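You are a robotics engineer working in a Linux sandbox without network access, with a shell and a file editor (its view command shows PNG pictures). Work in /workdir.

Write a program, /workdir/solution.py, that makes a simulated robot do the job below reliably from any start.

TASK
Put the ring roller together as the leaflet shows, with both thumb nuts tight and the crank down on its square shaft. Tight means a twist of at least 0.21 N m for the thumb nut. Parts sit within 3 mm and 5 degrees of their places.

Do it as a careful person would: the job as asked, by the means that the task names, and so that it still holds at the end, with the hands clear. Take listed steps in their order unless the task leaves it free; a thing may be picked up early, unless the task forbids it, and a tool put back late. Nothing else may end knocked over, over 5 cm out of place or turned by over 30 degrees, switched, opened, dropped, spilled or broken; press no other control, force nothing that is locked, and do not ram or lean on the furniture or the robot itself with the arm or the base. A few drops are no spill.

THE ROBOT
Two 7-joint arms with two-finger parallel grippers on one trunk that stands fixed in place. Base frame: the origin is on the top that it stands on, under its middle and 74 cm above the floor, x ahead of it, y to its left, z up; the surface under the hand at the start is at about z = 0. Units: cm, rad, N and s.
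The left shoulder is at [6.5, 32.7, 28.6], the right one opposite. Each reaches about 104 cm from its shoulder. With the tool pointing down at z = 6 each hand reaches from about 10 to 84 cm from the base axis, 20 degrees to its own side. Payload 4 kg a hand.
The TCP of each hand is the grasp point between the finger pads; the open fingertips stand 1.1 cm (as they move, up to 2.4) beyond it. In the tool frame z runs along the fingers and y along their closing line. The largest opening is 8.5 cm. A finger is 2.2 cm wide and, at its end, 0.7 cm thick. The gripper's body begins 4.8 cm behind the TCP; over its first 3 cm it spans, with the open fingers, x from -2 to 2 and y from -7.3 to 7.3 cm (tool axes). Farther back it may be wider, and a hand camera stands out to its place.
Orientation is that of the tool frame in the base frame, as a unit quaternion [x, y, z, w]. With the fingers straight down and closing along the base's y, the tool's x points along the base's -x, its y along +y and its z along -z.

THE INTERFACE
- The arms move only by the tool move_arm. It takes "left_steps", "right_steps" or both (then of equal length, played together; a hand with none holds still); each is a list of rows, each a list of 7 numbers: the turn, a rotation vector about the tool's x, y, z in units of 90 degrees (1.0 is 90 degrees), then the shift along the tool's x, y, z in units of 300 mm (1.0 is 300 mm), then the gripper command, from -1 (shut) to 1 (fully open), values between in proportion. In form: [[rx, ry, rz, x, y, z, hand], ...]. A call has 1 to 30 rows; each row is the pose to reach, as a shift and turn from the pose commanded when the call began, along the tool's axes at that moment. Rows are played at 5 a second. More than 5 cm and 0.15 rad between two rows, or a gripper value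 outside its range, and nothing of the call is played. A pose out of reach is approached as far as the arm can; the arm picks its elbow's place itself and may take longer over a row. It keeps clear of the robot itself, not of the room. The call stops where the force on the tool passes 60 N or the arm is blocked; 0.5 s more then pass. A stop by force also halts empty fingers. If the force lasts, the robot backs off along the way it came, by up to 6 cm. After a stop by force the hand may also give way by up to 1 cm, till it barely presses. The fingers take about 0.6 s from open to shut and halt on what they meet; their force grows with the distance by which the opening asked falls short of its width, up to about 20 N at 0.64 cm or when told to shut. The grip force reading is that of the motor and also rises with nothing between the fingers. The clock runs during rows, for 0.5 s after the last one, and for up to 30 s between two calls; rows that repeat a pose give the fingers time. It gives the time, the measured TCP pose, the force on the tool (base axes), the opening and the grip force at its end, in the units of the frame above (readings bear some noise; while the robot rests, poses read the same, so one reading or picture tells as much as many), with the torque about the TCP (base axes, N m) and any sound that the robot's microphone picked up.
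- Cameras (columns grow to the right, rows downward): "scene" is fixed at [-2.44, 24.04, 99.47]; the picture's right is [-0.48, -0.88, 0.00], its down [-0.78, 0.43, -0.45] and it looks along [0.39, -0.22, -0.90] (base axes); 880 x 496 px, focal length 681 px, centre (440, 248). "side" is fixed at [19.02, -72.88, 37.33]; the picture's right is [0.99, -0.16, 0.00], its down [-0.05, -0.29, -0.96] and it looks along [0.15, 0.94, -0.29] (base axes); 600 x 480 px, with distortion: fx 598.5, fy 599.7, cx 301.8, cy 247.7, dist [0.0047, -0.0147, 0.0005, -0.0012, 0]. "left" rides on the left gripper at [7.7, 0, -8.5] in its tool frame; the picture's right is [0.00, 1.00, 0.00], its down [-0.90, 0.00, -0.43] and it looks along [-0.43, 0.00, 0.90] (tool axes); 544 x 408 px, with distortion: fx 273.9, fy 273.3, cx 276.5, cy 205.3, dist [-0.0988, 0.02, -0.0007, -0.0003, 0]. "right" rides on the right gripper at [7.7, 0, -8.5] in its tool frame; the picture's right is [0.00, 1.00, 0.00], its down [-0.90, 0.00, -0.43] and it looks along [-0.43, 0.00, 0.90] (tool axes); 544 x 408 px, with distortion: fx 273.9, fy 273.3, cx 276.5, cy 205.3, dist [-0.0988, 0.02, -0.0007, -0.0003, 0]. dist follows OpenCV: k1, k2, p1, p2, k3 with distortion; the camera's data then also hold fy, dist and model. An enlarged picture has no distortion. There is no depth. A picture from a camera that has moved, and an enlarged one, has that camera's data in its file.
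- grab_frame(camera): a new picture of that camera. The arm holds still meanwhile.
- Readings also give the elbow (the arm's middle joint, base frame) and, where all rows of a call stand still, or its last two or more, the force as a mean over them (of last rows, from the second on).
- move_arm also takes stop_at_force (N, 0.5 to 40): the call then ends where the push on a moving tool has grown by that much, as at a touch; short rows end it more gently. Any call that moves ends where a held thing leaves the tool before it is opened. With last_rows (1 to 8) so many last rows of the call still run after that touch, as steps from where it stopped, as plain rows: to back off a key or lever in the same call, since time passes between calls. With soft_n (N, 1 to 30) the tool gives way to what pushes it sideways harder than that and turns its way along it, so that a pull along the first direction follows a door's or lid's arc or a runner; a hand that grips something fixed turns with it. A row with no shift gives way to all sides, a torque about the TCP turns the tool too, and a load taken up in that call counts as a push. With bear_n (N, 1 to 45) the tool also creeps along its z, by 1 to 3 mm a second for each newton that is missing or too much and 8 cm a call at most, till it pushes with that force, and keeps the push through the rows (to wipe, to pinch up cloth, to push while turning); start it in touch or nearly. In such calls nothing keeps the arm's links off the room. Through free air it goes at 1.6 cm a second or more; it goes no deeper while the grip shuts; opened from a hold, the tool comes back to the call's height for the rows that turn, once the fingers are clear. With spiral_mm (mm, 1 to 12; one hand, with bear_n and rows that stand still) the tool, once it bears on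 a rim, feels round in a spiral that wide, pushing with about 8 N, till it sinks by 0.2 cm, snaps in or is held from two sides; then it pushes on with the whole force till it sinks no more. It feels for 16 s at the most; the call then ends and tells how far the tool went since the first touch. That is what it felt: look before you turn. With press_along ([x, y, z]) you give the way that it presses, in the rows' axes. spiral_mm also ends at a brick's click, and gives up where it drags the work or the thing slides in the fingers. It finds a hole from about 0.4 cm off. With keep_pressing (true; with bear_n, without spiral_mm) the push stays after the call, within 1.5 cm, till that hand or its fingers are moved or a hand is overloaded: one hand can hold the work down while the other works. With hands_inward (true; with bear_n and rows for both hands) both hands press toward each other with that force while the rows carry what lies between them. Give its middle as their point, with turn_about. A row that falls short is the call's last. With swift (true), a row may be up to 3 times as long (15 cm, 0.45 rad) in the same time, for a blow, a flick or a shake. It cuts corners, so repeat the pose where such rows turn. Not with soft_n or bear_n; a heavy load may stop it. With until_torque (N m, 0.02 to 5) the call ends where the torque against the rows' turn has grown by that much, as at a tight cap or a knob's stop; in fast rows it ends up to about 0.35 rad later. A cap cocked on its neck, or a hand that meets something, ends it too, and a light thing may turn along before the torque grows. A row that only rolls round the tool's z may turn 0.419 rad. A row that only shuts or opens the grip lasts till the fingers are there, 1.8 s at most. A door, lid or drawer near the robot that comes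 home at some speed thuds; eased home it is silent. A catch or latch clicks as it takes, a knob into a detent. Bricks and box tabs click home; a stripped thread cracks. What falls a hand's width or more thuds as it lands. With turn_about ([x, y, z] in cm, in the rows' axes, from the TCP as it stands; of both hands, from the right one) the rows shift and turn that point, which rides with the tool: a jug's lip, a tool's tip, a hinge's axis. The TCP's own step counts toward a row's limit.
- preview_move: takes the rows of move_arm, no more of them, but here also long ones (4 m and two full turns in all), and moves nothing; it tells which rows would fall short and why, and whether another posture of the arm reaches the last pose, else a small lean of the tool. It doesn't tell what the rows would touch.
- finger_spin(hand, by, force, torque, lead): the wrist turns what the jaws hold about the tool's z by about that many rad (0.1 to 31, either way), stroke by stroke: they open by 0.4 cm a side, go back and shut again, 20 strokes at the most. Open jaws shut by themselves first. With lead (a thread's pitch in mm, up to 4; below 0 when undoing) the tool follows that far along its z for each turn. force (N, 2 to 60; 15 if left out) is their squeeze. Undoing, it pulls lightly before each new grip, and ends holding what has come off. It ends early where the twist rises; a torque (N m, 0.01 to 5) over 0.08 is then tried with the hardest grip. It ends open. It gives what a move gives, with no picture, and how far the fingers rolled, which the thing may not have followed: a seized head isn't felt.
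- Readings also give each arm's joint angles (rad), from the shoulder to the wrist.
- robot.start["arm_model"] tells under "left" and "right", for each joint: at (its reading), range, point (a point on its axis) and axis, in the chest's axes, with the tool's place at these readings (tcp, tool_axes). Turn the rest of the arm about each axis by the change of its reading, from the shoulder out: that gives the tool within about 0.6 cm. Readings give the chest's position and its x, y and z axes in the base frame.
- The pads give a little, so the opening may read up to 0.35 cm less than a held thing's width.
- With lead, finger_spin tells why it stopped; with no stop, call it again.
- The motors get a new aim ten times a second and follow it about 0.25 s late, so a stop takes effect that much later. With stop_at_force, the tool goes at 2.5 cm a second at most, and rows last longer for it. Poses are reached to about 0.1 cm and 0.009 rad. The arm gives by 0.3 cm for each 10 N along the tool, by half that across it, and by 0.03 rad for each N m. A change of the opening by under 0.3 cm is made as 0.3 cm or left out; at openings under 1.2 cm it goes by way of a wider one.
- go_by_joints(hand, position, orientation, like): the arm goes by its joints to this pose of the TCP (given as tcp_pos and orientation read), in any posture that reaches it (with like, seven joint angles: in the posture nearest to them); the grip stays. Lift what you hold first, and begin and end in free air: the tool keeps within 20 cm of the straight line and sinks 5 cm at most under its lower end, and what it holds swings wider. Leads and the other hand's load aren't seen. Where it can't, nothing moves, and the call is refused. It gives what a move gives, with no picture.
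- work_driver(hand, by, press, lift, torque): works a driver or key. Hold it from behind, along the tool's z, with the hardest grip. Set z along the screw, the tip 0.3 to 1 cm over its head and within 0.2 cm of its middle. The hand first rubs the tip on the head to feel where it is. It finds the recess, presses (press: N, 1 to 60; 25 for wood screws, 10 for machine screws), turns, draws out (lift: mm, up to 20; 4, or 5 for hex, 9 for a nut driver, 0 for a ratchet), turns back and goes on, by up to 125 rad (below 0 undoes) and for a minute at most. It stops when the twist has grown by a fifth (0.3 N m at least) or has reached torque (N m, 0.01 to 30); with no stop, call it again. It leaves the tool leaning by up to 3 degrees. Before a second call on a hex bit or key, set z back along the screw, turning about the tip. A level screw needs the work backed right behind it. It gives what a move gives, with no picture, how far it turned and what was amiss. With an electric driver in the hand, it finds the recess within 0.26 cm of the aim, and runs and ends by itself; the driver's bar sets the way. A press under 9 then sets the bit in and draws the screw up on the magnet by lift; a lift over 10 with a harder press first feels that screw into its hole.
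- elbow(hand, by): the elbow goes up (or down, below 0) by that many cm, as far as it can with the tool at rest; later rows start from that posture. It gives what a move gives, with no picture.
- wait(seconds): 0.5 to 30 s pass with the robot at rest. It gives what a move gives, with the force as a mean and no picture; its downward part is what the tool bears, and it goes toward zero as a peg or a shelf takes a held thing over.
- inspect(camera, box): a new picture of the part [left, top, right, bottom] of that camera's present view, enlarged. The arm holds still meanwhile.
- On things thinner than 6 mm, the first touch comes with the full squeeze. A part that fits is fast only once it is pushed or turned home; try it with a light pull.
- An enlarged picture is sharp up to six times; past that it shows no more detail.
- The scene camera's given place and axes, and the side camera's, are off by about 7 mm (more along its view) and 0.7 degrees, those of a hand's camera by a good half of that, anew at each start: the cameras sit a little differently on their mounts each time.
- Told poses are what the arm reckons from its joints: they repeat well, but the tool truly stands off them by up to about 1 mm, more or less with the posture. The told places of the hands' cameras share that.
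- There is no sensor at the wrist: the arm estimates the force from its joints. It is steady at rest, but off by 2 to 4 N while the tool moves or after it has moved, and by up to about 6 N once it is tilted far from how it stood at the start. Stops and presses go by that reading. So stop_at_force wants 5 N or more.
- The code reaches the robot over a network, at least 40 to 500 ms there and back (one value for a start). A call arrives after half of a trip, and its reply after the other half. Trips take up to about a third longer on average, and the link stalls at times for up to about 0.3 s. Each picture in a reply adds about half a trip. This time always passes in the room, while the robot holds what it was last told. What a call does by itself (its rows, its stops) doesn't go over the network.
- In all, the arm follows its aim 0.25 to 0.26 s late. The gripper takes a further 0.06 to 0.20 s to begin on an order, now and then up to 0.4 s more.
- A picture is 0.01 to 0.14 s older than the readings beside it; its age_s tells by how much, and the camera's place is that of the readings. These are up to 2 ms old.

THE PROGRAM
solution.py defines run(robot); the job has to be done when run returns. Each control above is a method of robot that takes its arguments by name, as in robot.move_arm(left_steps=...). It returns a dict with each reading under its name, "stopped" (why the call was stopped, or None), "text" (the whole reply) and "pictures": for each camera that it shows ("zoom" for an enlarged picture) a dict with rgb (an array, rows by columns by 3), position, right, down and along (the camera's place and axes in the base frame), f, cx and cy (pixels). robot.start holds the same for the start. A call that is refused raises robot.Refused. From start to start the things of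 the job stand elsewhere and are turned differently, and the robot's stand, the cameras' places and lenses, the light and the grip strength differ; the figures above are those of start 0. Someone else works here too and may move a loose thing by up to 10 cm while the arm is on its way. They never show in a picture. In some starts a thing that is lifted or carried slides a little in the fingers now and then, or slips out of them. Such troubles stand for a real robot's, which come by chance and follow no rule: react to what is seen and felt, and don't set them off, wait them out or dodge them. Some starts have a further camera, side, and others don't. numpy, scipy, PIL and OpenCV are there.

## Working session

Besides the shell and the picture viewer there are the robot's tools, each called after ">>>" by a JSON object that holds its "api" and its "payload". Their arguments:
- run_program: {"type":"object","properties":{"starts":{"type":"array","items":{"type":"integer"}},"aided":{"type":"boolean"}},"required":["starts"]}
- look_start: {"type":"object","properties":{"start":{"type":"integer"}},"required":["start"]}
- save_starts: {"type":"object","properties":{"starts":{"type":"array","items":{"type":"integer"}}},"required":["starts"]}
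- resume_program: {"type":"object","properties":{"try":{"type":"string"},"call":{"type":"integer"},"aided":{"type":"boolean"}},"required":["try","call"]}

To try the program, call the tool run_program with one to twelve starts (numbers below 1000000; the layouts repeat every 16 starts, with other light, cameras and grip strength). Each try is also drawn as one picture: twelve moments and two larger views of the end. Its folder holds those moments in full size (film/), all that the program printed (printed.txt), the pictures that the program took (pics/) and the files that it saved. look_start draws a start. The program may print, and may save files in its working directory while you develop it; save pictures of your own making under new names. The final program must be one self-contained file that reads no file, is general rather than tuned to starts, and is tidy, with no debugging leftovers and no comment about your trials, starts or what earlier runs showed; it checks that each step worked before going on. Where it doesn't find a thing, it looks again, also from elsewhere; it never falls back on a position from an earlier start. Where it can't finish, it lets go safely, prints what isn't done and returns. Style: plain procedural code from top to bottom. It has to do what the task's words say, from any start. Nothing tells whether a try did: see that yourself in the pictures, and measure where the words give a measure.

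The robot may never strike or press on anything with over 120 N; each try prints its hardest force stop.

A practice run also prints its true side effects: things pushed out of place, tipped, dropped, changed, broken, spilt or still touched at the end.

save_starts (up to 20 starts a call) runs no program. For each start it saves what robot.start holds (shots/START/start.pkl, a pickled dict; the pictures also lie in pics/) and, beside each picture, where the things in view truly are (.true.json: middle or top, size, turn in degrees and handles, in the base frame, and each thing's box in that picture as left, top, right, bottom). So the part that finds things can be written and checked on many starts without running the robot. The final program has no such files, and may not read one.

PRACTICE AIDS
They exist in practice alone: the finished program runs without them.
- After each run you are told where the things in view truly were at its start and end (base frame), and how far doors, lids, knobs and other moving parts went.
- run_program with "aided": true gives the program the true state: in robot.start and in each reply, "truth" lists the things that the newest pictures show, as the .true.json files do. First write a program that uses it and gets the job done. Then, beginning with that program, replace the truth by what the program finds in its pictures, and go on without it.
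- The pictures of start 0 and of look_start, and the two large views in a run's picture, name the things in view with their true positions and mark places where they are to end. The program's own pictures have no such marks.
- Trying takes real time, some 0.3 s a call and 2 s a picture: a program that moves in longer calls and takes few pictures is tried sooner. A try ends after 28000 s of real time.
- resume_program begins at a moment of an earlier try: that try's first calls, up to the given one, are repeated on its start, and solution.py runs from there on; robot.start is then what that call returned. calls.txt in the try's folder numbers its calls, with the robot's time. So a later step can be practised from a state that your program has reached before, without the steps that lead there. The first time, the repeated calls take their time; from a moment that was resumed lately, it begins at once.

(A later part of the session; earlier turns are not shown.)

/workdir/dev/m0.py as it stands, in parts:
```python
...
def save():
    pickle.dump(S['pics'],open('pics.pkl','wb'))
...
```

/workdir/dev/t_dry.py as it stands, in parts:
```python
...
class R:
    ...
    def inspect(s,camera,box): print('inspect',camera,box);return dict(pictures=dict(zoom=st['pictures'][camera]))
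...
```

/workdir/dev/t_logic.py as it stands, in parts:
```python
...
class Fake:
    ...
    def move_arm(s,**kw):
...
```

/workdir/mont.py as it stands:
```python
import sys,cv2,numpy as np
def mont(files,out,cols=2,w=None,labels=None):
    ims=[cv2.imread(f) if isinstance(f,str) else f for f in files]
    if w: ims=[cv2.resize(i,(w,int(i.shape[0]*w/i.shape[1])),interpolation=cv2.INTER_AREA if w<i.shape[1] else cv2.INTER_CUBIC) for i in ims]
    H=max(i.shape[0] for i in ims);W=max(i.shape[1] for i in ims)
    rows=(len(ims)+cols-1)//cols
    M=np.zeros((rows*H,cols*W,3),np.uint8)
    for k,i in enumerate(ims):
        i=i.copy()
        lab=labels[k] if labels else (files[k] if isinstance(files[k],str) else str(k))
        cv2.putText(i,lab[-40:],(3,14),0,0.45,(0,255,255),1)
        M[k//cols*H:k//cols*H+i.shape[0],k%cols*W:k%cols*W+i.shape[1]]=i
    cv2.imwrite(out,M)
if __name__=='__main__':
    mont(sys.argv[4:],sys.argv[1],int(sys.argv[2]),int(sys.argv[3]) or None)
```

```bash
cd /workdir; for d in runs/052_*; do echo -n "${d: -3} spins: "; awk '/finger_spin/{printf "%s(%.0fs) ", $1, $2-p} {p=$2}' $d/calls.txt; echo; done; python - <<'E'
from PIL import Image, ImageDraw
import glob
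ds=sorted(glob.glob('runs/052_*'))
W=Image.new('RGB',(480*4,278*3))
for i,d in enumerate(ds):
    im=Image.open(d+'/film.png').convert('RGB').crop((0,615,640,985)).resize((480,278),Image.LANCZOS)
    ImageDraw.Draw(im).text((5,260),d[-3:],fill=(255,0,0))
    W.paste(im,(480*(i%4),278*(i//4)))
W.save('/tmp/end052.png')
E
ls runs/052_start806/pics | grep png | head -60 | tr '\n' ' '; cat dev/pics.py
```

```text
800 spins: 202(20s) 206(12s) 266(19s) 270(15s) 
801 spins: 176(19s) 180(20s) 184(20s) 188(12s) 192(12s) 249(9s) 253(10s) 257(10s) 261(10s) 265(19s) 269(12s) 
803 spins: 213(20s) 217(12s) 221(12s) 280(21s) 284(26s) 
805 spins: 206(11s) 210(10s) 214(9s) 218(11s) 222(11s) 226(10s) 230(13s) 298(9s) 302(12s) 306(11s) 310(10s) 314(19s) 318(28s) 322(10s) 326(13s) 
806 spins: 189(16s) 246(19s) 
807 spins: 192(16s) 249(18s) 
808 spins: 192(17s) 249(9s) 253(13s) 
809 spins: 178(16s) 237(27s) 241(11s) 245(18s) 249(30s) 
811 spins: 232(11s) 236(10s) 240(10s) 244(10s) 248(10s) 252(9s) 256(44s) 352(10s) 356(18s) 360(11s) 364(12s) 368(10s) 372(12s) 376(10s) 380(11s) 384(29s) 396(11s) 400(10s) 404(10s) 408(10s) 412(10s) 416(10s) 420(9s) 424(10s) 428(9s) 440(10s) 444(10s) 448(10s) 452(9s) 456(10s) 460(19s) 464(10s) 468(12s) 
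813 spins: 218(10s) 222(12s) 226(14s) 230(13s) 234(13s) 238(18s) 295(10s) 299(10s) 303(10s) 307(10s) 319(10s) 323(11s) 327(11s) 331(11s) 335(10s) 339(10s) 343(11s) 347(12s) 
814 spins: 209(17s) 277(17s) 
815 spins: 190(16s) 247(17s) 
000_left.png 000_right.png 000_scene.png 000_side.png 007_zoom.png 010_zoom.png 014_zoom.png 020_zoom.png 024_zoom.png 030_zoom.png 031_zoom.png 032_zoom.png 033_zoom.png 034_zoom.png 036_zoom.png 037_zoom.png 038_zoom.png 041_zoom.png 046_zoom.png 047_zoom.png 052_zoom.png 056_zoom.png 057_zoom.png 060_zoom.png 065_zoom.png 066_zoom.png 071_zoom.png 074_zoom.png 075_zoom.png 078_zoom.png 083_zoom.png 084_zoom.png 089_zoom.png 093_zoom.png 094_zoom.png 097_zoom.png 102_zoom.png 103_zoom.png 107_zoom.png 111_zoom.png 112_zoom.png 118_zoom.png 124_zoom.png 125_zoom.png 129_zoom.png 132_zoom.png 133_zoom.png 136_zoom.png 141_zoom.png 142_zoom.png 146_zoom.png 149_zoom.png 150_zoom.png 155_zoom.png 160_zoom.png 165_zoom.png 170_zoom.png 174_zoom.png 175_zoom.png 180_zoom.png """pics.py RUN out cols width call.. : montage of the pictures recorded at these calls (numbers as in log.txt)"""
import sys,pickle,cv2,re
sys.path.insert(0,'/workdir')
from mont import mont
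run,out,cols,w=sys.argv[1:5];want=list(map(int,sys.argv[5:]))
n=int(re.search(r'#(\d+) ',open('/workdir/runs/%s/log.txt'%run).read()).group(1))-2
f=open('/workdir/runs/%s/rec.pkl'%run,'rb');ims=[];lab=[]
while 1:
    try: name,kw,r=pickle.load(f)
    except EOFError: break
    if 'refused' in r: continue
    n+=1
    if n in want:
        for c,p in r.get('pictures',{}).items():
            if name=='inspect' and c!='zoom': continue
            ims.append(cv2.imdecode(p['rgb'],1)[:,:,::-1].copy());lab.append('%d %s'%(n,kw.get('camera',c)))
mont(ims,out,int(cols),int(w),lab);print(lab)
```

View /tmp/end052.png

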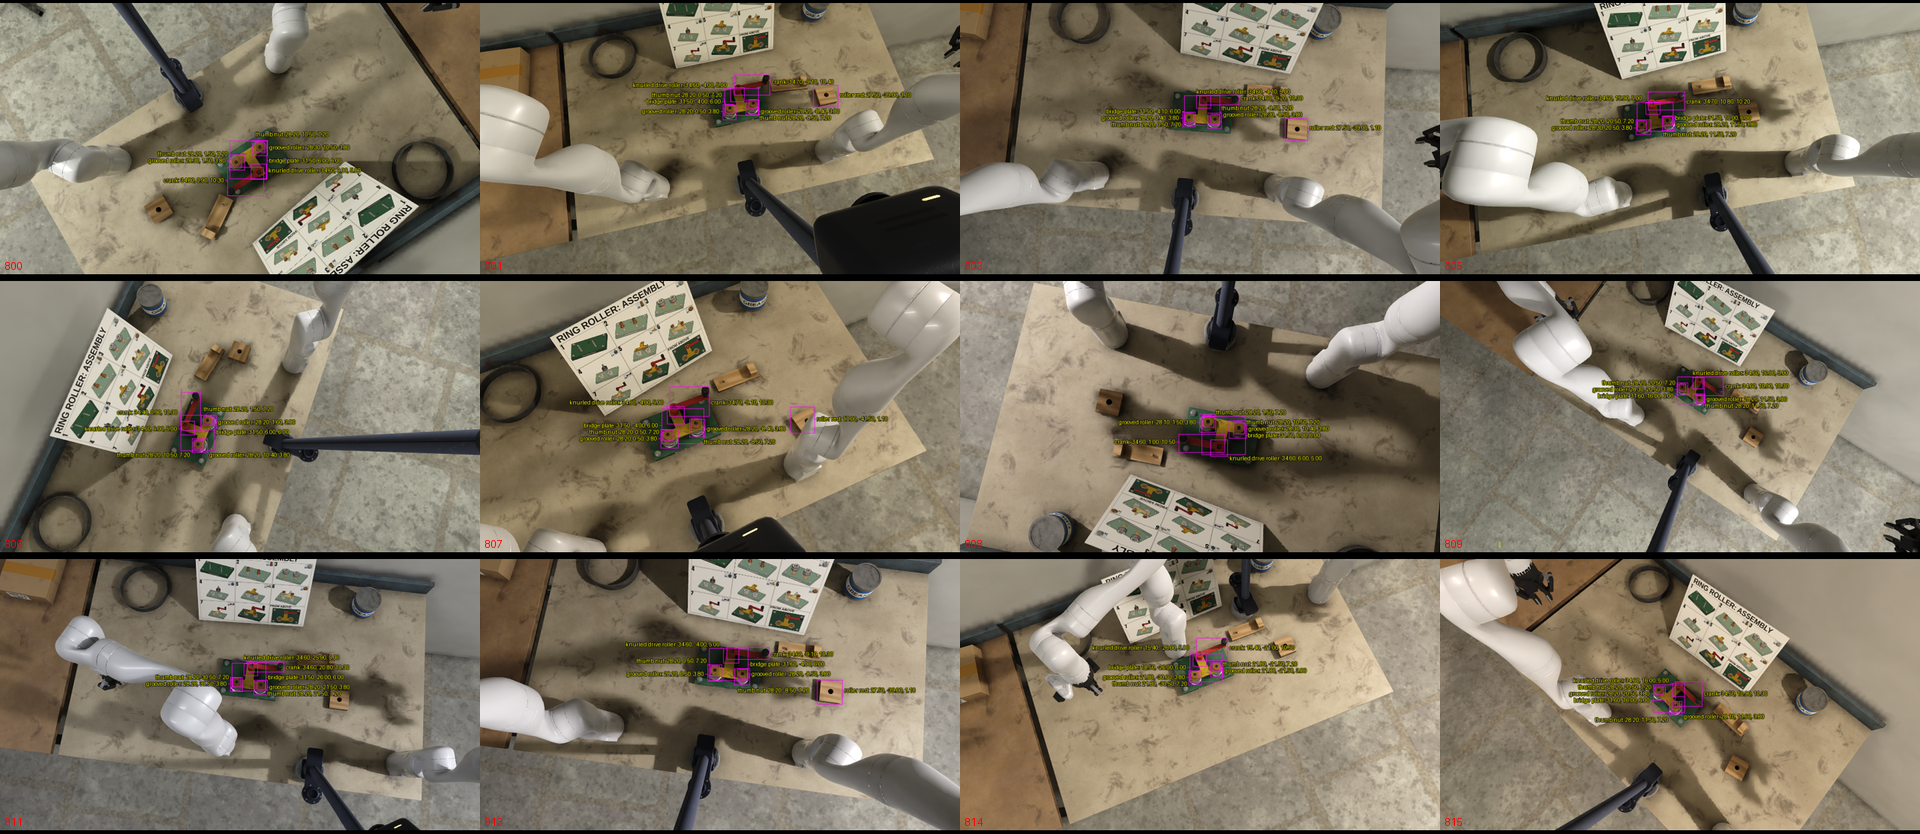

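```bash
cd /workdir && ls dev | tr '\n' ' '; echo; for d in runs/*; do if grep -q "by=-\|by=-0" $d/solution.py 2>/dev/null; then echo $d $(wc -l < $d/solution.py); fi; done; python - <<'E'
import sys; sys.path.insert(0,'/workdir')
from mont import mont
from PIL import Image
import numpy as np
ns=['075','094','093','112']
mont([np.array(Image.open(f'runs/052_start806/pics/{n}_zoom.png').convert('RGB')) for n in ns],'/tmp/b806.png',4,400,ns)
E
```

```text
__pycache__ build.sh cfg.json cls.py colstat.py dims.py dims1.py dims2.py dims3.py dims4.py hook.py leaf.py leaf2.py leafcases.pkl leafcases2.pkl lg lib.py m0.py mk_worlds.py odd pics.py rect.py replay.py src_before_tidy sub.py t_align.py t_c2.py t_c3.py t_case.py t_case2.py t_case3.py t_crank.py t_dbg.py t_drop.py t_dry.py t_flip.py t_hand.py t_leaf.py t_leaf2.py t_leaf3.py t_leaf4.py t_leaf5.py t_leaf6.py t_logic.py t_moved.py t_noise.py t_nut.py t_nut2.py t_plan.py t_q.py t_r.py t_s1.py t_scene.py t_search.py t_some.py t_thick.py t_tr.py t_v.py t_w.py t_w2.py t_w3.py tools.py worlds.pkl x_joints.py x_survey.py x_zooms.py 
```

View /tmp/b806.png

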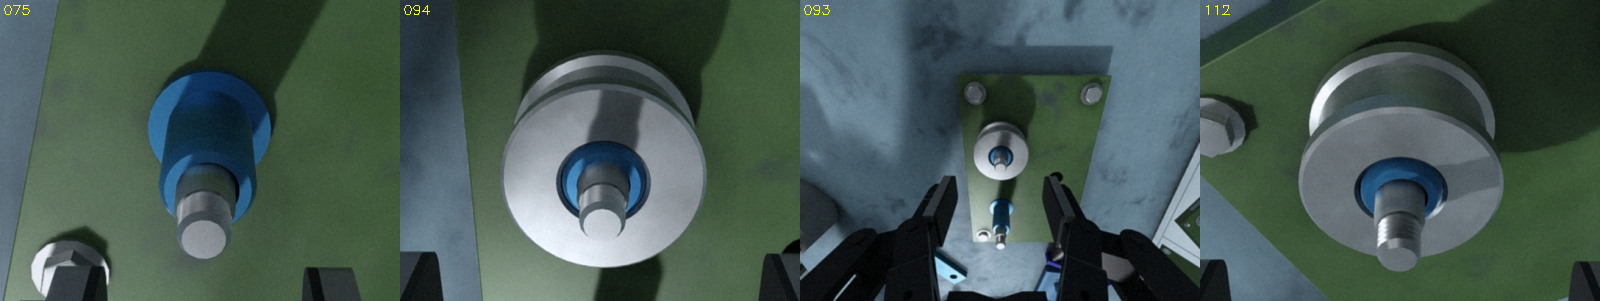

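```bash
cd /workdir && for d in runs/*; do if [ -f $d/solution.py ] && grep -q "TIGHT\|undo\|loosen\|by=-\|by=sign\|by=b" $d/solution.py; then echo $d $(wc -l < $d/solution.py); fi; done | awk '$2<1500 || 1' | awk '{print $1,$2}' | cut -c6- | tr '\n' ';' | cut -c1-600; echo; for d in runs/*; do [ -f $d/solution.py ] && [ $(wc -l < $d/solution.py) -lt 200 ] && grep -q finger_spin $d/solution.py && echo $d; done; python - <<'E'
import json,glob
f=sorted(glob.glob('shots/0/pics/*scene.true.json'))[0]
print([t for t in json.load(open(f))['things'] if 'nut' in t['name']][0])
E
```

```text
009_start2 1529;009_start8 1529;011_start2 1651;011_start8 1651;012_start0 1684;012_start12 1684;012_start13 1684;012_start5 1684;013_start0 1712;014_start64 1725;014_start70 1725;014_start77 1725;014_start78 1725;015_start65 1748;015_start71 1748;015_start75 1748;015_start79 1748;016_start83 1795;016_start84 1795;016_start89 1795;016_start90 1795;017_start66 1807;017_start67 1807;017_start68 1807;017_start72 1807;018_start64 1825;018_start66 1825;018_start67 1825;018_start68 1825;018_start70 1825;018_start77 1825;019_start77 1830;020_start70 1830;021_start70 1831;022_start101 1831;022_start10

runs/010_start8
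runs/047_start725
runs/048_start725
runs/049_start725
{'name': 'thumb nut', 'centre': [35.0, 43.5, 0.8], 'size': [3.0, 3.0, 1.5], 'yaw': -82.0, 'tilt': 0, 'foot_top_z': [0.0, 1.5], 'box': [186, 397, 209, 420]}
```

```bash
cd /workdir && cat runs/010_start8/solution.py; cut -c1-220 runs/010_start8/printed.txt | head -40; sed -n 464,476p runs/052_start811/calls.txt | tr '\n' ';'
```

```text
import numpy as np, time
def run(robot):
    t0=time.time()
    def show(tag,r):
        print(tag,'t',r['clock'],'real %.0f'%(time.time()-t0),r['right_tcp_pos'],'w',r['right_gripper_width'],'F',r['right_force'],'M',r['right_moment'],'q7',r['right_joint angles'][6],r['stopped'],{k:r[k] for k in r if k in('fingers rolled','strokes') or 'sound' in k})
    def nut():
        r=robot.inspect(camera='right',box=[186,194,364,328])
        print('   ',[(t['centre'],t['tilt'],t.get('yaw')) for t in r['truth'] if 'nut' in t['name'] and t['centre'][2]>3])
    def row(a,z,g): return [0,0,a/(np.pi/2),0,0,z/30,g]
    O=2*3.9/8.5-1
    show('start',robot.start);nut()
    show('open',robot.move_arm(right_steps=[row(0,0,O)]));nut()
    show('back',robot.move_arm(right_steps=[row(-.41*k,0,O) for k in range(1,4)]))
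    for s in range(7):
        show('shut',robot.move_arm(right_steps=[row(0,0,-1)]))
        show('turn',robot.move_arm(right_steps=[row(.41*k,.15*.41*k/2/np.pi,-1) for k in range(1,11)]))
        show('open',robot.move_arm(right_steps=[row(0,0,O)]))
        show('back',robot.move_arm(right_steps=[row(-.41*k,0,O) for k in range(1,11)]));nut()
    for tq in (.3,.3,.22,.4,.6):
        r=robot.finger_spin(hand='right',by=20,lead=1.5,torque=tq);show('spin %.2f'%tq,r);print('   ',r['text'].split('\n')[-3:]);nut()
start t 333.9 real 0 [28.08, 10.46, 10.01] w 3.04 F [0.9, -3.9, -1.2] M [0.65, 0.03, 0.0] q7 -0.857 None {}
    [([28.2, 10.5, 8.2], 0, -89.0)]
open t 335.0 real 3 [28.07, 10.47, 10.13] w 3.96 F [-0.6, -2.2, -0.9] M [0.61, -0.13, -0.07] q7 -0.857 None {}
    [([28.2, 10.5, 8.1], 0, -88.0)]
back t 336.6 real 7 [28.12, 10.56, 10.09] w 3.96 F [0.3, -0.7, 1.7] M [0.17, -0.11, -0.08] q7 -0.159 None {}
shut t 337.6 real 9 [28.12, 10.56, 10.07] w 3.0 F [-0.2, -1.0, 1.5] M [0.26, -0.25, -0.09] q7 -0.159 None {}
turn t 341.0 real 23 [28.15, 10.44, 9.97] w 3.0 F [0.4, -2.7, 2.3] M [-0.32, -0.22, -0.01] q7 -2.499 None {}
open t 342.8 real 28 [28.13, 10.47, 9.98] w 3.93 F [-0.4, 1.5, 1.9] M [-0.16, -0.04, -0.02] q7 -2.503 None {}
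back t 346.2 real 35 [28.21, 10.52, 10.0] w 3.93 F [-1.2, -0.3, 0.6] M [0.14, -0.18, -0.06] q7 -0.154 None {}
    [([28.2, 10.5, 8.0], 0, 35.0)]
shut t 347.3 real 39 [28.19, 10.52, 10.0] w 3.0 F [-0.5, -0.2, 0.3] M [0.18, -0.31, -0.06] q7 -0.152 None {}
turn t 350.6 real 50 [28.17, 10.48, 9.87] w 3.0 F [1.5, -5.9, 0.6] M [0.24, -0.13, -0.03] q7 -2.496 None {}
open t 352.0 real 53 [28.16, 10.51, 9.88] w 3.93 F [1.1, -0.3, 0.5] M [0.21, 0.05, -0.04] q7 -2.494 None {}
back t 355.5 real 61 [28.11, 10.51, 9.87] w 3.93 F [0.7, -0.5, 0.9] M [0.1, 0.04, -0.08] q7 -0.161 None {}
    [([28.2, 10.5, 7.9], 0, 160.0)]
shut t 356.8 real 65 [28.19, 10.55, 9.91] w 3.04 F [2.0, 0.7, 0.1] M [0.0, -0.08, -0.1] q7 -0.161 None {}
turn t 360.3 real 76 [28.16, 10.47, 9.78] w 3.04 F [4.4, -4.5, -0.1] M [-0.05, 0.18, 0.02] q7 -2.499 None {}
open t 361.7 real 80 [28.14, 10.5, 9.79] w 3.96 F [-0.2, 0.1, -1.1] M [0.05, -0.18, 0.01] q7 -2.498 None {}
back t 365.2 real 89 [28.13, 10.54, 9.81] w 3.96 F [1.4, -0.2, 0.5] M [0.13, 0.12, 0.02] q7 -0.159 None {}
    [([28.2, 10.5, 7.8], 0, -75.0)]
shut t 366.5 real 94 [28.16, 10.54, 9.79] w 3.04 F [3.4, 0.7, 1.0] M [0.13, 0.07, 0.0] q7 -0.161 None {}
turn t 369.8 real 106 [28.17, 10.46, 9.69] w 3.04 F [3.6, -7.0, -1.6] M [0.15, 0.0, 0.03] q7 -2.496 None {}
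open t 371.4 real 110 [28.15, 10.48, 9.69] w 3.93 F [0.8, -0.7, -0.2] M [0.16, 0.07, -0.06] q7 -2.494 None {}
back t 374.9 real 118 [28.18, 10.49, 9.65] w 3.93 F [0.8, -1.5, 0.6] M [0.21, 0.01, -0.11] q7 -0.159 None {}
    [([28.2, 10.5, 7.7], 0, 50.0)]
shut t 376.0 real 121 [28.18, 10.51, 9.65] w 3.0 F [1.8, -1.0, 1.2] M [0.21, 0.0, -0.11] q7 -0.159 None {}
turn t 379.4 real 136 [28.22, 10.51, 9.54] w 2.96 F [4.9, -2.6, 0.7] M [0.03, -0.08, -0.04] q7 -2.492 None {}
open t 380.7 real 142 [28.19, 10.53, 9.55] w 3.87 F [1.3, -0.5, -0.2] M [0.21, 0.02, -0.02] q7 -2.491 None {}
back t 384.8 real 152 [28.03, 10.48, 9.51] w 3.87 F [1.4, -0.2, 0.1] M [0.01, 0.08, 0.02] q7 -0.154 None {}
    [([28.2, 10.5, 7.6], 0, 178.0)]
shut t 386.1 real 158 [28.18, 10.51, 9.53] w 2.96 F [4.6, 0.3, 0.1] M [0.07, 0.02, 0.02] q7 -0.155 None {}
turn t 389.5 real 178 [28.17, 10.47, 9.46] w 2.96 F [2.1, -3.3, 0.9] M [0.35, -0.38, -0.09] q7 -2.491 None {}
open t 391.0 real 185 [28.16, 10.48, 9.47] w 3.87 F [-0.9, -1.1, 1.1] M [0.26, -0.28, -0.1] q7 -2.496 None {}
back t 394.3 real 196 [28.16, 10.52, 9.51] w 3.87 F [-0.2, -1.6, -0.5] M [0.35, -0.18, -0.11] q7 -0.15 None {}
    [([28.2, 10.5, 7.5], 0, -57.0)]
shut t 395.6 real 203 [28.18, 10.5, 9.47] w 3.0 F [2.1, -0.7, -1.1] M [0.31, -0.19, -0.16] q7 -0.157 None {}
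turn t 398.9 real 222 [28.17, 10.47, 9.37] w 3.0 F [2.4, -2.9, -1.3] M [0.13, -0.1, -0.09] q7 -2.489 None {}
open t 399.9 real 225 [28.05, 10.54, 9.4] w 3.93 F [-0.3, -1.5, -1.0] M [0.3, -0.12, -0.11] q7 -2.496 None {}
back t 403.3 real 237 [28.15, 10.54, 9.41] w 3.93 F [0.9, -1.7, -0.1] M [0.24, 0.04, -0.12] q7 -0.155 None {}
    [([28.2, 10.5, 7.4], 0, 67.0)]
464 1262.5 s finger_spin;465 1263.6 s move_arm;466 1264.8 s move_arm;467 1268.0 s move_arm;468 1279.5 s finger_spin;469 1280.6 s move_arm;470 1282.0 s move_arm;471 1282.2 s inspect;472 1282.6 s inspect;473 1284.6 s move_arm;474 1284.8 s inspect;475 1291.1 s move_arm;476 1292.6 s move_arm;
```

```bash
cd /workdir && tail -17 runs/010_start8/printed.txt | cut -c1-260
```

```text
back t 403.3 real 237 [28.15, 10.54, 9.41] w 3.93 F [0.9, -1.7, -0.1] M [0.24, 0.04, -0.12] q7 -0.155 None {}
    [([28.2, 10.5, 7.4], 0, 67.0)]
spin 0.30 t 446.5 real 476 [28.14, 10.46, 9.3] w 4.6 F [1.6, 1.1, -0.2] M [0.04, 0.19, -0.08] q7 -0.379 the twist at the wrist rose to the torque asked for {'fingers rolled': 8.011, 'strokes': 5}
    ['fingers rolled: 8.011', 'strokes: 5', 'stopped: the twist at the wrist rose to the torque asked for']
    [([28.2, 10.5, 7.2], 0, -21.0)]
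spin 0.30 t 468.2 real 628 [28.28, 10.47, 9.25] w 4.49 F [-1.9, -1.7, 0.0] M [0.27, -0.36, 0.01] q7 -1.236 the twist at the wrist rose to the torque asked for {'fingers rolled': 0.995, 'strokes': 4}
    ['fingers rolled: 0.995', 'strokes: 4', 'stopped: the twist at the wrist rose to the torque asked for']
    [([28.2, 10.5, 7.2], 0, -22.0)]
spin 0.22 t 479.9 real 703 [28.28, 10.48, 9.23] w 4.49 F [0.4, -1.3, 1.3] M [0.18, -0.04, -0.11] q7 -1.229 the twist at the wrist rose to the torque asked for {'fingers rolled': 0.0, 'strokes': 2}
    ['fingers rolled: 0.0', 'strokes: 2', 'stopped: the twist at the wrist rose to the torque asked for']
    [([28.2, 10.5, 7.2], 0, -22.0)]
spin 0.40 t 517.3 real 927 [28.28, 10.5, 9.23] w 4.52 F [1.5, -1.7, 1.3] M [0.4, 0.13, -0.05] q7 -0.848 the twist at the wrist rose to the torque asked for {'fingers rolled': 2.496, 'strokes': 5}
    ['fingers rolled: 2.496', 'strokes: 5', 'stopped: the twist at the wrist rose to the torque asked for']
    [([28.2, 10.5, 7.2], 0, -23.0)]
spin 0.60 t 584.9 real 1368 [28.23, 10.48, 9.25] w 4.56 F [1.0, -1.6, 1.9] M [0.43, -0.02, 0.0] q7 -3.058 None {'fingers rolled': 15.359, 'strokes': 6}
    ['chest axes: [[1.0, 0.0, 0.0], [0.0, 1.0, 0.0], [0.0, 0.0, 1.0]]', 'fingers rolled: 15.359', 'strokes: 6']
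    [([28.2, 10.5, 7.2], 0, -26.0)]
```

```bash
cd /workdir && cat > dev/x_tight.py <<'E'
import numpy as np, pickle
from scipy.spatial.transform import Rotation as R
def run(robot):
    r = robot.start
    hand = min(("left", "right"), key=lambda h: r[h + "_tcp_pos"][2])
    p0, q0 = np.array(r[hand + "_tcp_pos"]), R.from_quat(r[hand + "_orientation"])
    O, out = 2 * 4.4 / 8.5 - 1, []
    def home(r):
        r = robot.move_arm(**{hand + "_steps": [[0, 0, 0, 0, 0, 0, O]]})
        q = R.from_quat(r[hand + "_orientation"])
        v, d = (q.inv() * q0).as_rotvec(), q.inv().apply(p0 - r[hand + "_tcp_pos"])
        n = int(np.linalg.norm(v) / 0.14) + 1
        return robot.move_arm(**{hand + "_steps": [[*(v * k / n / (np.pi / 2)), *(d * k / n / 30), O] for k in range(1, n + 1)]})
    def shot(tag):
        s = robot.inspect(camera=hand, box=[196, 190, 356, 330])
        out.append((tag, s["pictures"]["zoom"], p0)); pickle.dump(out, open("shots.pkl", "wb"))
        return [t["yaw"] for t in s["truth"] if "nut" in t["name"] and np.hypot(*(t["centre"][:2] - p0[:2])) < 2]
    print(hand, p0, r["stopped"]); r = home(r); print("as left", shot("start"))
    for by, force, torque in ((-.3, 15, .15), (-.3, 15, .21), (-.3, 15, .25), (-.5, 60, .6), (1.5, 4, .03), (1, 15, .07), (1, 15, .1), (1, 15, .15), (1, 15, .21), (1, 15, .25), (2, 15, .6)):
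        s = robot.finger_spin(hand=hand, by=by, force=force, torque=torque)
        r = home(s)
        print(by, force, torque, (s["stopped"] or "")[:45], s.get("fingers rolled"), s.get("strokes"), shot("%s/%s" % (by, torque)))
E
cp dev/x_tight.py solution.py
```

```text
(no output)
```

>>> {"api": "resume_program", "payload": {"try": "052_start811", "call": 468, "aided": true}}

```text
start 811: the program ran to its end; ended at 1425 s after 47 calls; force stops 0; side effects: none; picture: runs/053_start811/film.png
truly, at the start (base frame, cm): bronze bush middle [11.6, 26.4, 1.8], turned 102.0 degrees; grooved roller middle [9.4, 48.1, 1.5], turned 73.0 degrees; bronze bush middle [44.9, 20.2, 1.8], turned -54.0 degrees; grooved roller middle [32.2, 50.9, 1.5], turned 17.0 degrees; knurled drive roller middle [31.1, 7.0, 4.5], turned 17.0 degrees; bridge plate middle [16.0, 5.3, 0.5], turned 67.0 degrees; crank middle [44.5, 3.2, 3.6], turned 59.0 degrees; thumb nut middle [23.7, 63.4, 0.8], turned -105.0 degrees; thumb nut middle [46.1, 25.8, 0.8], turned -101.0 degrees; crank rest middle [42.5, 0.6, 1.8], turned -85.0 degrees; roller rest middle [27.5, -9.0, 1.1], turned -90.0 degrees; leaflet middle [64.4, 28.5, 13.3], turned -87.0 degrees; rolled steel ring middle [63.9, 72.9, 2.4], turned -79.0 degrees; grease tin middle [67.0, -16.0, 4.3], turned -102.0 degrees
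truly, at the end (base frame, cm): bronze bush middle [28.2, 21.5, 3.7], turned 101.0 degrees; grooved roller middle [28.2, 30.5, 3.8], turned 2.0 degrees; bronze bush middle [28.2, 30.5, 3.7], turned -22.0 degrees; grooved roller middle [28.2, 21.5, 3.8], turned -39.0 degrees; knurled drive roller middle [34.6, 26.0, 5.0], turned 0.0 degrees; bridge plate middle [31.5, 26.0, 6.0], turned -90.0 degrees; crank middle [44.5, 3.2, 3.6], turned 59.0 degrees; thumb nut middle [28.2, 21.5, 7.2], turned -38.0 degrees; thumb nut middle [28.2, 30.5, 7.2], turned 0.0 degrees; crank rest middle [42.5, 0.6, 1.8], turned -85.0 degrees; roller rest middle [27.5, -9.0, 1.1], turned -90.0 degrees; leaflet middle [64.4, 28.5, 13.3], turned -87.0 degrees
right [28.1  21.49  8.91] the twist at the wrist rose to the torque asked for
as left [-38.0]
-0.3 15 0.15 the twist at the wrist rose to the torque ask 0.0 2 [-38.0]
-0.3 15 0.21 the twist at the wrist rose to the torque ask -0.017 2 [-38.0]
-0.3 15 0.25  -0.297 2 [-38.0]
-0.5 60 0.6  -0.506 1 [-37.0]
1.5 4 0.03 the twist at the wrist rose to the torque ask 0.0 2 [-37.0]
1 15 0.07 the twist at the wrist rose to the torque ask 0.0 2 [-37.0]
1 15 0.1 the twist at the wrist rose to the torque ask 0.0 2 [-37.0]
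1 15 0.15 the twist at the wrist rose to the torque ask 0.0 2 [-37.0]
1 15 0.21  0.995 1 [-37.0]
1 15 0.25 the twist at the wrist rose to the torque ask 0.017 2 [-37.0]
2 15 0.6  2.007 2 [-38.0]
```

```bash
cd /workdir && cp /tmp/solution_052.py solution.py; ls runs/053_start811
```

```text
calls.txt
film
film.png
pics
printed.txt
shots.pkl
solution.py
```

```bash
cd /workdir && cat > dev/t_grip.py <<'E'
import pickle,glob,os,numpy as np
rows=[]
for d in sorted(glob.glob('/workdir/runs/0[2-5]*')):
    if not os.path.exists(d+'/rec.pkl') or 'finger_spin' not in open(d+'/log.txt').read(): continue
    f=open(d+'/rec.pkl','rb'); G={'left':[],'right':[]}; sp=[]
    while 1:
        try: n,k,r=pickle.load(f)
        except Exception: break
        if 'left_gripper_width' not in r: continue
        for h in G:
            if n=='move_arm' and h+'_steps' in k and k[h+'_steps'][-1][6]==-1 and 2.8<r[h+'_gripper_width']<3.15 and r[h+'_tcp_pos'][2]<10.5: G[h].append(r[h+'_grasp_force'])
        if n=='finger_spin' and 'rose' in (r['stopped'] or ''): sp.append('%s%.2f' % (k['hand'][0],k['torque']))
    g={h[0]:round(float(np.median(v)),1) for h,v in G.items() if v}
    if g: rows.append((min(g.values()),d.split('/')[-1],g,sp))
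for r in sorted(rows): print(*r[1:])
E
timeout 500 python dev/t_grip.py; grep -n "nut" src/20_shapes.py src/21_things.py | cut -c1-200; for d in runs/04[356]_*; do echo -n "$(grep -c finger_spin $d/calls.txt) "; done
```

```text
033_start406 {'l': 19.6, 'r': 19.9} ['l0.42', 'r0.42']
031_start314 {'l': 19.8, 'r': 19.7} ['l0.38', 'r0.34']
022_start104 {'l': 20.8, 'r': 20.8} ['r0.38', 'l0.42']
031_start309 {'l': 22.8, 'r': 22.9} ['l0.42', 'r0.42']
033_start411 {'l': 22.9, 'r': 22.8} ['r0.42', 'l0.42']
050_start725 {'l': 22.8} ['l0.30', 'l0.34']
031_start307 {'l': 23.8, 'r': 23.8} ['r0.30', 'l0.30']
022_start110 {'l': 24.8, 'r': 25.1} ['l0.42', 'l0.38']
031_start310 {'l': 24.8} ['l0.34', 'l0.42']
031_start304 {'l': 25.4, 'r': 25.7} ['r0.42', 'r0.42']
022_start97 {'l': 25.8} ['l0.42', 'l0.38']
033_start407 {'r': 25.8} ['r0.42', 'r0.34']
033_start400 {'l': 26.8, 'r': 26.7} ['l0.42', 'r0.42']
031_start308 {'l': 27.7} ['l0.38', 'l0.42']
033_start408 {'r': 27.7} ['r0.42', 'r0.42']
022_start96 {'l': 29.8, 'r': 29.6} ['l0.42', 'r0.42']
031_start311 {'r': 29.9} ['r0.42', 'r0.42']
031_start317 {'r': 30.8} ['r0.42', 'r0.42']
033_start414 {'l': 30.8, 'r': 30.8} ['l0.42', 'l0.34']
033_start405 {'l': 31.8, 'r': 31.7} ['r0.42', 'l0.42']
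022_start108 {'r': 32.8} ['r0.42', 'r0.42']
031_start316 {'r': 32.8} ['r0.42', 'r0.42']
033_start415 {'l': 32.9} ['l0.42', 'l0.42']
022_start107 {'l': 33.8, 'r': 33.8} ['r0.42', 'r0.42']
033_start402 {'l': 34.7} ['l0.42', 'l0.42']
033_start401 {'l': 35.8} ['l0.42', 'l0.42']
033_start413 {'r': 37.7} ['r0.42', 'r0.42']
022_start111 {'l': 38.8} ['l0.42', 'l0.42']
022_start98 {'l': 38.8} ['l0.42', 'l0.42']
033_start412 {'r': 38.9} ['r0.42', 'r0.42']
022_start102 {'l': 39.8, 'r': 39.7} ['l0.42', 'l0.42']
022_start109 {'r': 39.9} ['r0.42', 'r0.42']
031_start313 {'l': 40.7, 'r': 40.9} ['l0.42', 'r0.42']
031_start319 {'l': 41.7} ['l0.42', 'l0.42']
051_start734 {'l': 42.7, 'r': 42.7} ['l0.42', 'l0.42']
022_start103 {'r': 42.8} ['r0.42', 'r0.42']
035_start503 {'r': 42.8} ['r0.42', 'r0.42']
050_start734 {'l': 42.8, 'r': 43.0} ['l0.42', 'l0.42']
031_start318 {'l': 44.8, 'r': 44.8} ['l0.42', 'l0.42']
src/21_things.py:8:ROUND_PARTS = ("bush", "roller", "drive", "nut")
src/21_things.py:30:    nut=model([lathe("bronze", [(0.9, 0), (0.9, 0.4)]),
src/21_things.py:64:    describe("nut", "bronze", 2, [(pose(), 1), (turn("y", 90), 360), (turn("y", 180), 1)]),
2 2 2 3 2 2 2 0 2 2 2 2 2 4 2 2 3 2 2 2 2 2 3 4 2 2 2 2 2 10 2 2 2 2 2 2 
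```

```bash
cd /workdir && cat > solution.py <<'E'
import numpy as np
def run(robot):
    r = robot.start
    O = 2 * 4.2 / 8.5 - 1
    def go(a, g, z=0.0, n=1, **k):
        return robot.move_arm(right_steps=[[0, 0, a * i / n / (np.pi / 2), 0, 0, z * i / n / 30, g] for i in range(1, n + 1)], **k)
    print("left shut on nothing", robot.move_arm(left_steps=[[0] * 6 + [-1]] * 4)["left_grasp_force"])
    for dz in (-0.15, -0.4):
        go(0, O, dz)
        for g in (O, -1, O, -1):
            go(-0.6, O, n=2); a = go(0.1, O); s = go(0, g); r = go(0.5, g, n=4)
            print("z", r["right_tcp_pos"][2], "shut" if g < 0 else "open", "w", r["right_gripper_width"], "N", s["right_grasp_force"], r["right_grasp_force"], "Mz", a["right_moment"][2], s["right_moment"][2], r["right_moment"][2], "Fz", r["right_force"][2])
            go(0, O)
E
```

```text
(no output)
```

>>> {"api": "resume_program", "payload": {"try": "052_start811", "call": 468, "aided": true}}

```text
start 811: the program ran to its end; ended at 1336 s after 43 calls; force stops 0; side effects: none; picture: runs/054_start811/film.png
truly, at the start (base frame, cm): bronze bush middle [11.6, 26.4, 1.8], turned 102.0 degrees; grooved roller middle [9.4, 48.1, 1.5], turned 73.0 degrees; bronze bush middle [44.9, 20.2, 1.8], turned -54.0 degrees; grooved roller middle [32.2, 50.9, 1.5], turned 17.0 degrees; knurled drive roller middle [31.1, 7.0, 4.5], turned 17.0 degrees; bridge plate middle [16.0, 5.3, 0.5], turned 67.0 degrees; crank middle [44.5, 3.2, 3.6], turned 59.0 degrees; thumb nut middle [23.7, 63.4, 0.8], turned -105.0 degrees; thumb nut middle [46.1, 25.8, 0.8], turned -101.0 degrees; crank rest middle [42.5, 0.6, 1.8], turned -85.0 degrees; roller rest middle [27.5, -9.0, 1.1], turned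 -90.0 degrees; leaflet middle [64.4, 28.5, 13.3], turned -87.0 degrees; rolled steel ring middle [63.9, 72.9, 2.4], turned -79.0 degrees; grease tin middle [67.0, -16.0, 4.3], turned -102.0 degrees
truly, at the end (base frame, cm): grooved roller middle [28.2, 30.5, 3.8], turned 2.0 degrees; grooved roller middle [28.2, 21.5, 3.8], turned -39.0 degrees; knurled drive roller middle [34.6, 26.0, 5.0], turned 0.0 degrees; bridge plate middle [31.5, 26.0, 6.0], turned -90.0 degrees; crank middle [44.5, 3.2, 3.6], turned 59.0 degrees; thumb nut middle [28.2, 21.5, 7.2], turned -38.0 degrees; thumb nut middle [28.2, 30.5, 7.2], turned -1.0 degrees; crank rest middle [42.5, 0.6, 1.8], turned -85.0 degrees; roller rest middle [27.5, -9.0, 1.1], turned -90.0 degrees; leaflet middle [64.4, 28.5, 13.3], turned -87.0 degrees
left shut on nothing 17.4
z 9.04 shut w 4.16 N 0.0 0.1 Mz -0.04 -0.05 -0.01 Fz 0.5
z 9.0 shut w 2.96 N 20.9 20.9 Mz 0.16 0.19 0.08 Fz 1.8
z 9.01 shut w 4.16 N 0.1 0.1 Mz -0.06 -0.07 0.03 Fz -0.2
z 8.97 shut w 2.96 N 20.7 20.5 Mz -0.17 -0.07 0.34 Fz 0.9
z 9.44 shut w 4.16 N 0.1 0.0 Mz 0.08 0.08 -0.01 Fz 0.4
z 9.43 shut w 2.96 N 20.4 20.9 Mz 0.05 -0.1 0.34 Fz 0.2
z 9.54 shut w 4.2 N 0.0 0.0 Mz 0.04 0.03 -0.04 Fz 0.0
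z 9.47 shut w 2.96 N 20.9 20.6 Mz 0.03 0.2 0.2 Fz 0.1
```

```bash
cd /workdir && cp /tmp/solution_052.py solution.py
```

```text
(no output)
```

```bash
cd /workdir && cat > solution.py <<'E'
import numpy as np
def run(robot):
    O = 2 * 4.2 / 8.5 - 1
    def row(a, g, z=0.0): return [0, 0, a / (np.pi / 2), 0, 0, z / 30, g]
    robot.move_arm(right_steps=[row(0, O, -0.15)])
    out = {O: [], -1: []}
    for k in range(36):
        g = O if k % 3 == 0 else -1
        r = robot.move_arm(right_steps=[row(0, O)] * 4 + [row(-.3, O), row(-.6, O), row(-.6, O)] + [row(-.6, g)] * 5 + [row(a, g) for a in (-.48, -.36, -.24, -.12, 0)])
        out[g].append(r["right_moment"][2])
    for g, v in out.items():
        print("shut" if g == -1 else "open", v, "mean %.3f +- %.3f" % (np.mean(v), np.std(v) / len(v) ** .5))
E
```

```text
(no output)
```

>>> {"api": "resume_program", "payload": {"try": "052_start811", "call": 468, "aided": true}}

```text
start 811: the program ran to its end; ended at 1469 s after 37 calls; force stops 0; side effects: roller nut1 is still touched; picture: runs/055_start811/film.png
truly, at the start (base frame, cm): bronze bush middle [11.6, 26.4, 1.8], turned 102.0 degrees; grooved roller middle [9.4, 48.1, 1.5], turned 73.0 degrees; bronze bush middle [44.9, 20.2, 1.8], turned -54.0 degrees; grooved roller middle [32.2, 50.9, 1.5], turned 17.0 degrees; knurled drive roller middle [31.1, 7.0, 4.5], turned 17.0 degrees; bridge plate middle [16.0, 5.3, 0.5], turned 67.0 degrees; crank middle [44.5, 3.2, 3.6], turned 59.0 degrees; thumb nut middle [23.7, 63.4, 0.8], turned -105.0 degrees; thumb nut middle [46.1, 25.8, 0.8], turned -101.0 degrees; crank rest middle [42.5, 0.6, 1.8], turned -85.0 degrees; roller rest middle [27.5, -9.0, 1.1], turned -90.0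 degrees; leaflet middle [64.4, 28.5, 13.3], turned -87.0 degrees; rolled steel ring middle [63.9, 72.9, 2.4], turned -79.0 degrees; grease tin middle [67.0, -16.0, 4.3], turned -102.0 degrees
truly, at the end (base frame, cm): grooved roller middle [28.2, 30.5, 3.8], turned 2.0 degrees; grooved roller middle [28.2, 21.5, 3.8], turned -39.0 degrees; knurled drive roller middle [34.6, 26.0, 5.0], turned 0.0 degrees; bridge plate middle [31.5, 26.0, 6.0], turned -90.0 degrees; crank middle [44.5, 3.2, 3.6], turned 59.0 degrees; thumb nut middle [28.2, 21.5, 7.2], turned -38.0 degrees; thumb nut middle [28.2, 30.5, 7.2], turned -1.0 degrees; crank rest middle [42.5, 0.6, 1.8], turned -85.0 degrees; roller rest middle [27.5, -9.0, 1.1], turned -90.0 degrees; leaflet middle [64.4, 28.5, 13.3], turned -87.0 degrees
open [-0.13, -0.05, -0.07, -0.14, -0.09, -0.02, -0.04, -0.16, 0.2, -0.01, 0.03, 0.02] mean -0.038 +- 0.027
shut [0.28, 0.31, 0.37, 0.03, 0.23, 0.26, 0.47, 0.23, 0.29, 0.1, 0.42, 0.2, 0.01, 0.31, 0.47, 0.33, 0.4, 0.28, 0.34, 0.3, 0.42, 0.29, 0.19, 0.26] mean 0.283 +- 0.024
```

```bash
cd /workdir && cp /tmp/solution_052.py solution.py; sed -n 28,34p src/21_things.py; awk '$1>=292 && $1<=322' runs/052_start813/calls.txt | awk '{printf "%s:%s:%s  ", $1,$2,substr($4,1,4)} END {print ""}'
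```

```text
                 [(ring(radius, z, x, y), 2 * z - 1) for z in (0, 1)
                  for radius, x, y in ((0.66, 0, 4.5), (0.66, 0, -4.5), (0.86, 6.4, 0))]),
    nut=model([lathe("bronze", [(0.9, 0), (0.9, 0.4)]),
               lathe("bronze", [(1.44, 0.4), (1.5, 0.46), (1.5, 1.44), (1.44, 1.5)])],
              [(ring(0.53, 1.5), 1), (ring(0.62, 0), -1)]),
    crank=model([lathe("red", [(1.4, 0), (1.4, 3.2)]), block("red", (1, 11.08), (-0.855, 0.855), (2.46, 3.17)),
                 lathe("dark", [(0.53, 3.17), (1.14, 5.0), (1.13, 7.4), (0.92, 7.78)], 10.08)],
292:693.3:move  293:694.3:move  294:697.6:move  295:707.2:fing  296:708.5:move  297:709.5:move  298:712.5:move  299:722.9:fing  300:724.1:move  301:725.1:move  302:728.2:move  303:738.3:fing  304:739.7:move  305:740.9:move  306:744.0:move  307:753.8:fing  308:755.0:move  309:756.4:move  310:756.8:insp  311:757.3:insp  312:760.5:move  313:760.9:insp  314:766.6:move  315:768.5:move  316:769.7:move  317:770.7:move  318:772.6:move  319:782.6:fing  320:783.9:move  321:784.9:move  322:788.0:move  
```

```bash
cd /workdir && cmp solution.py /tmp/solution_052.py && cmp solution.py runs/052_start800/solution.py && echo same
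```

```text
same
```

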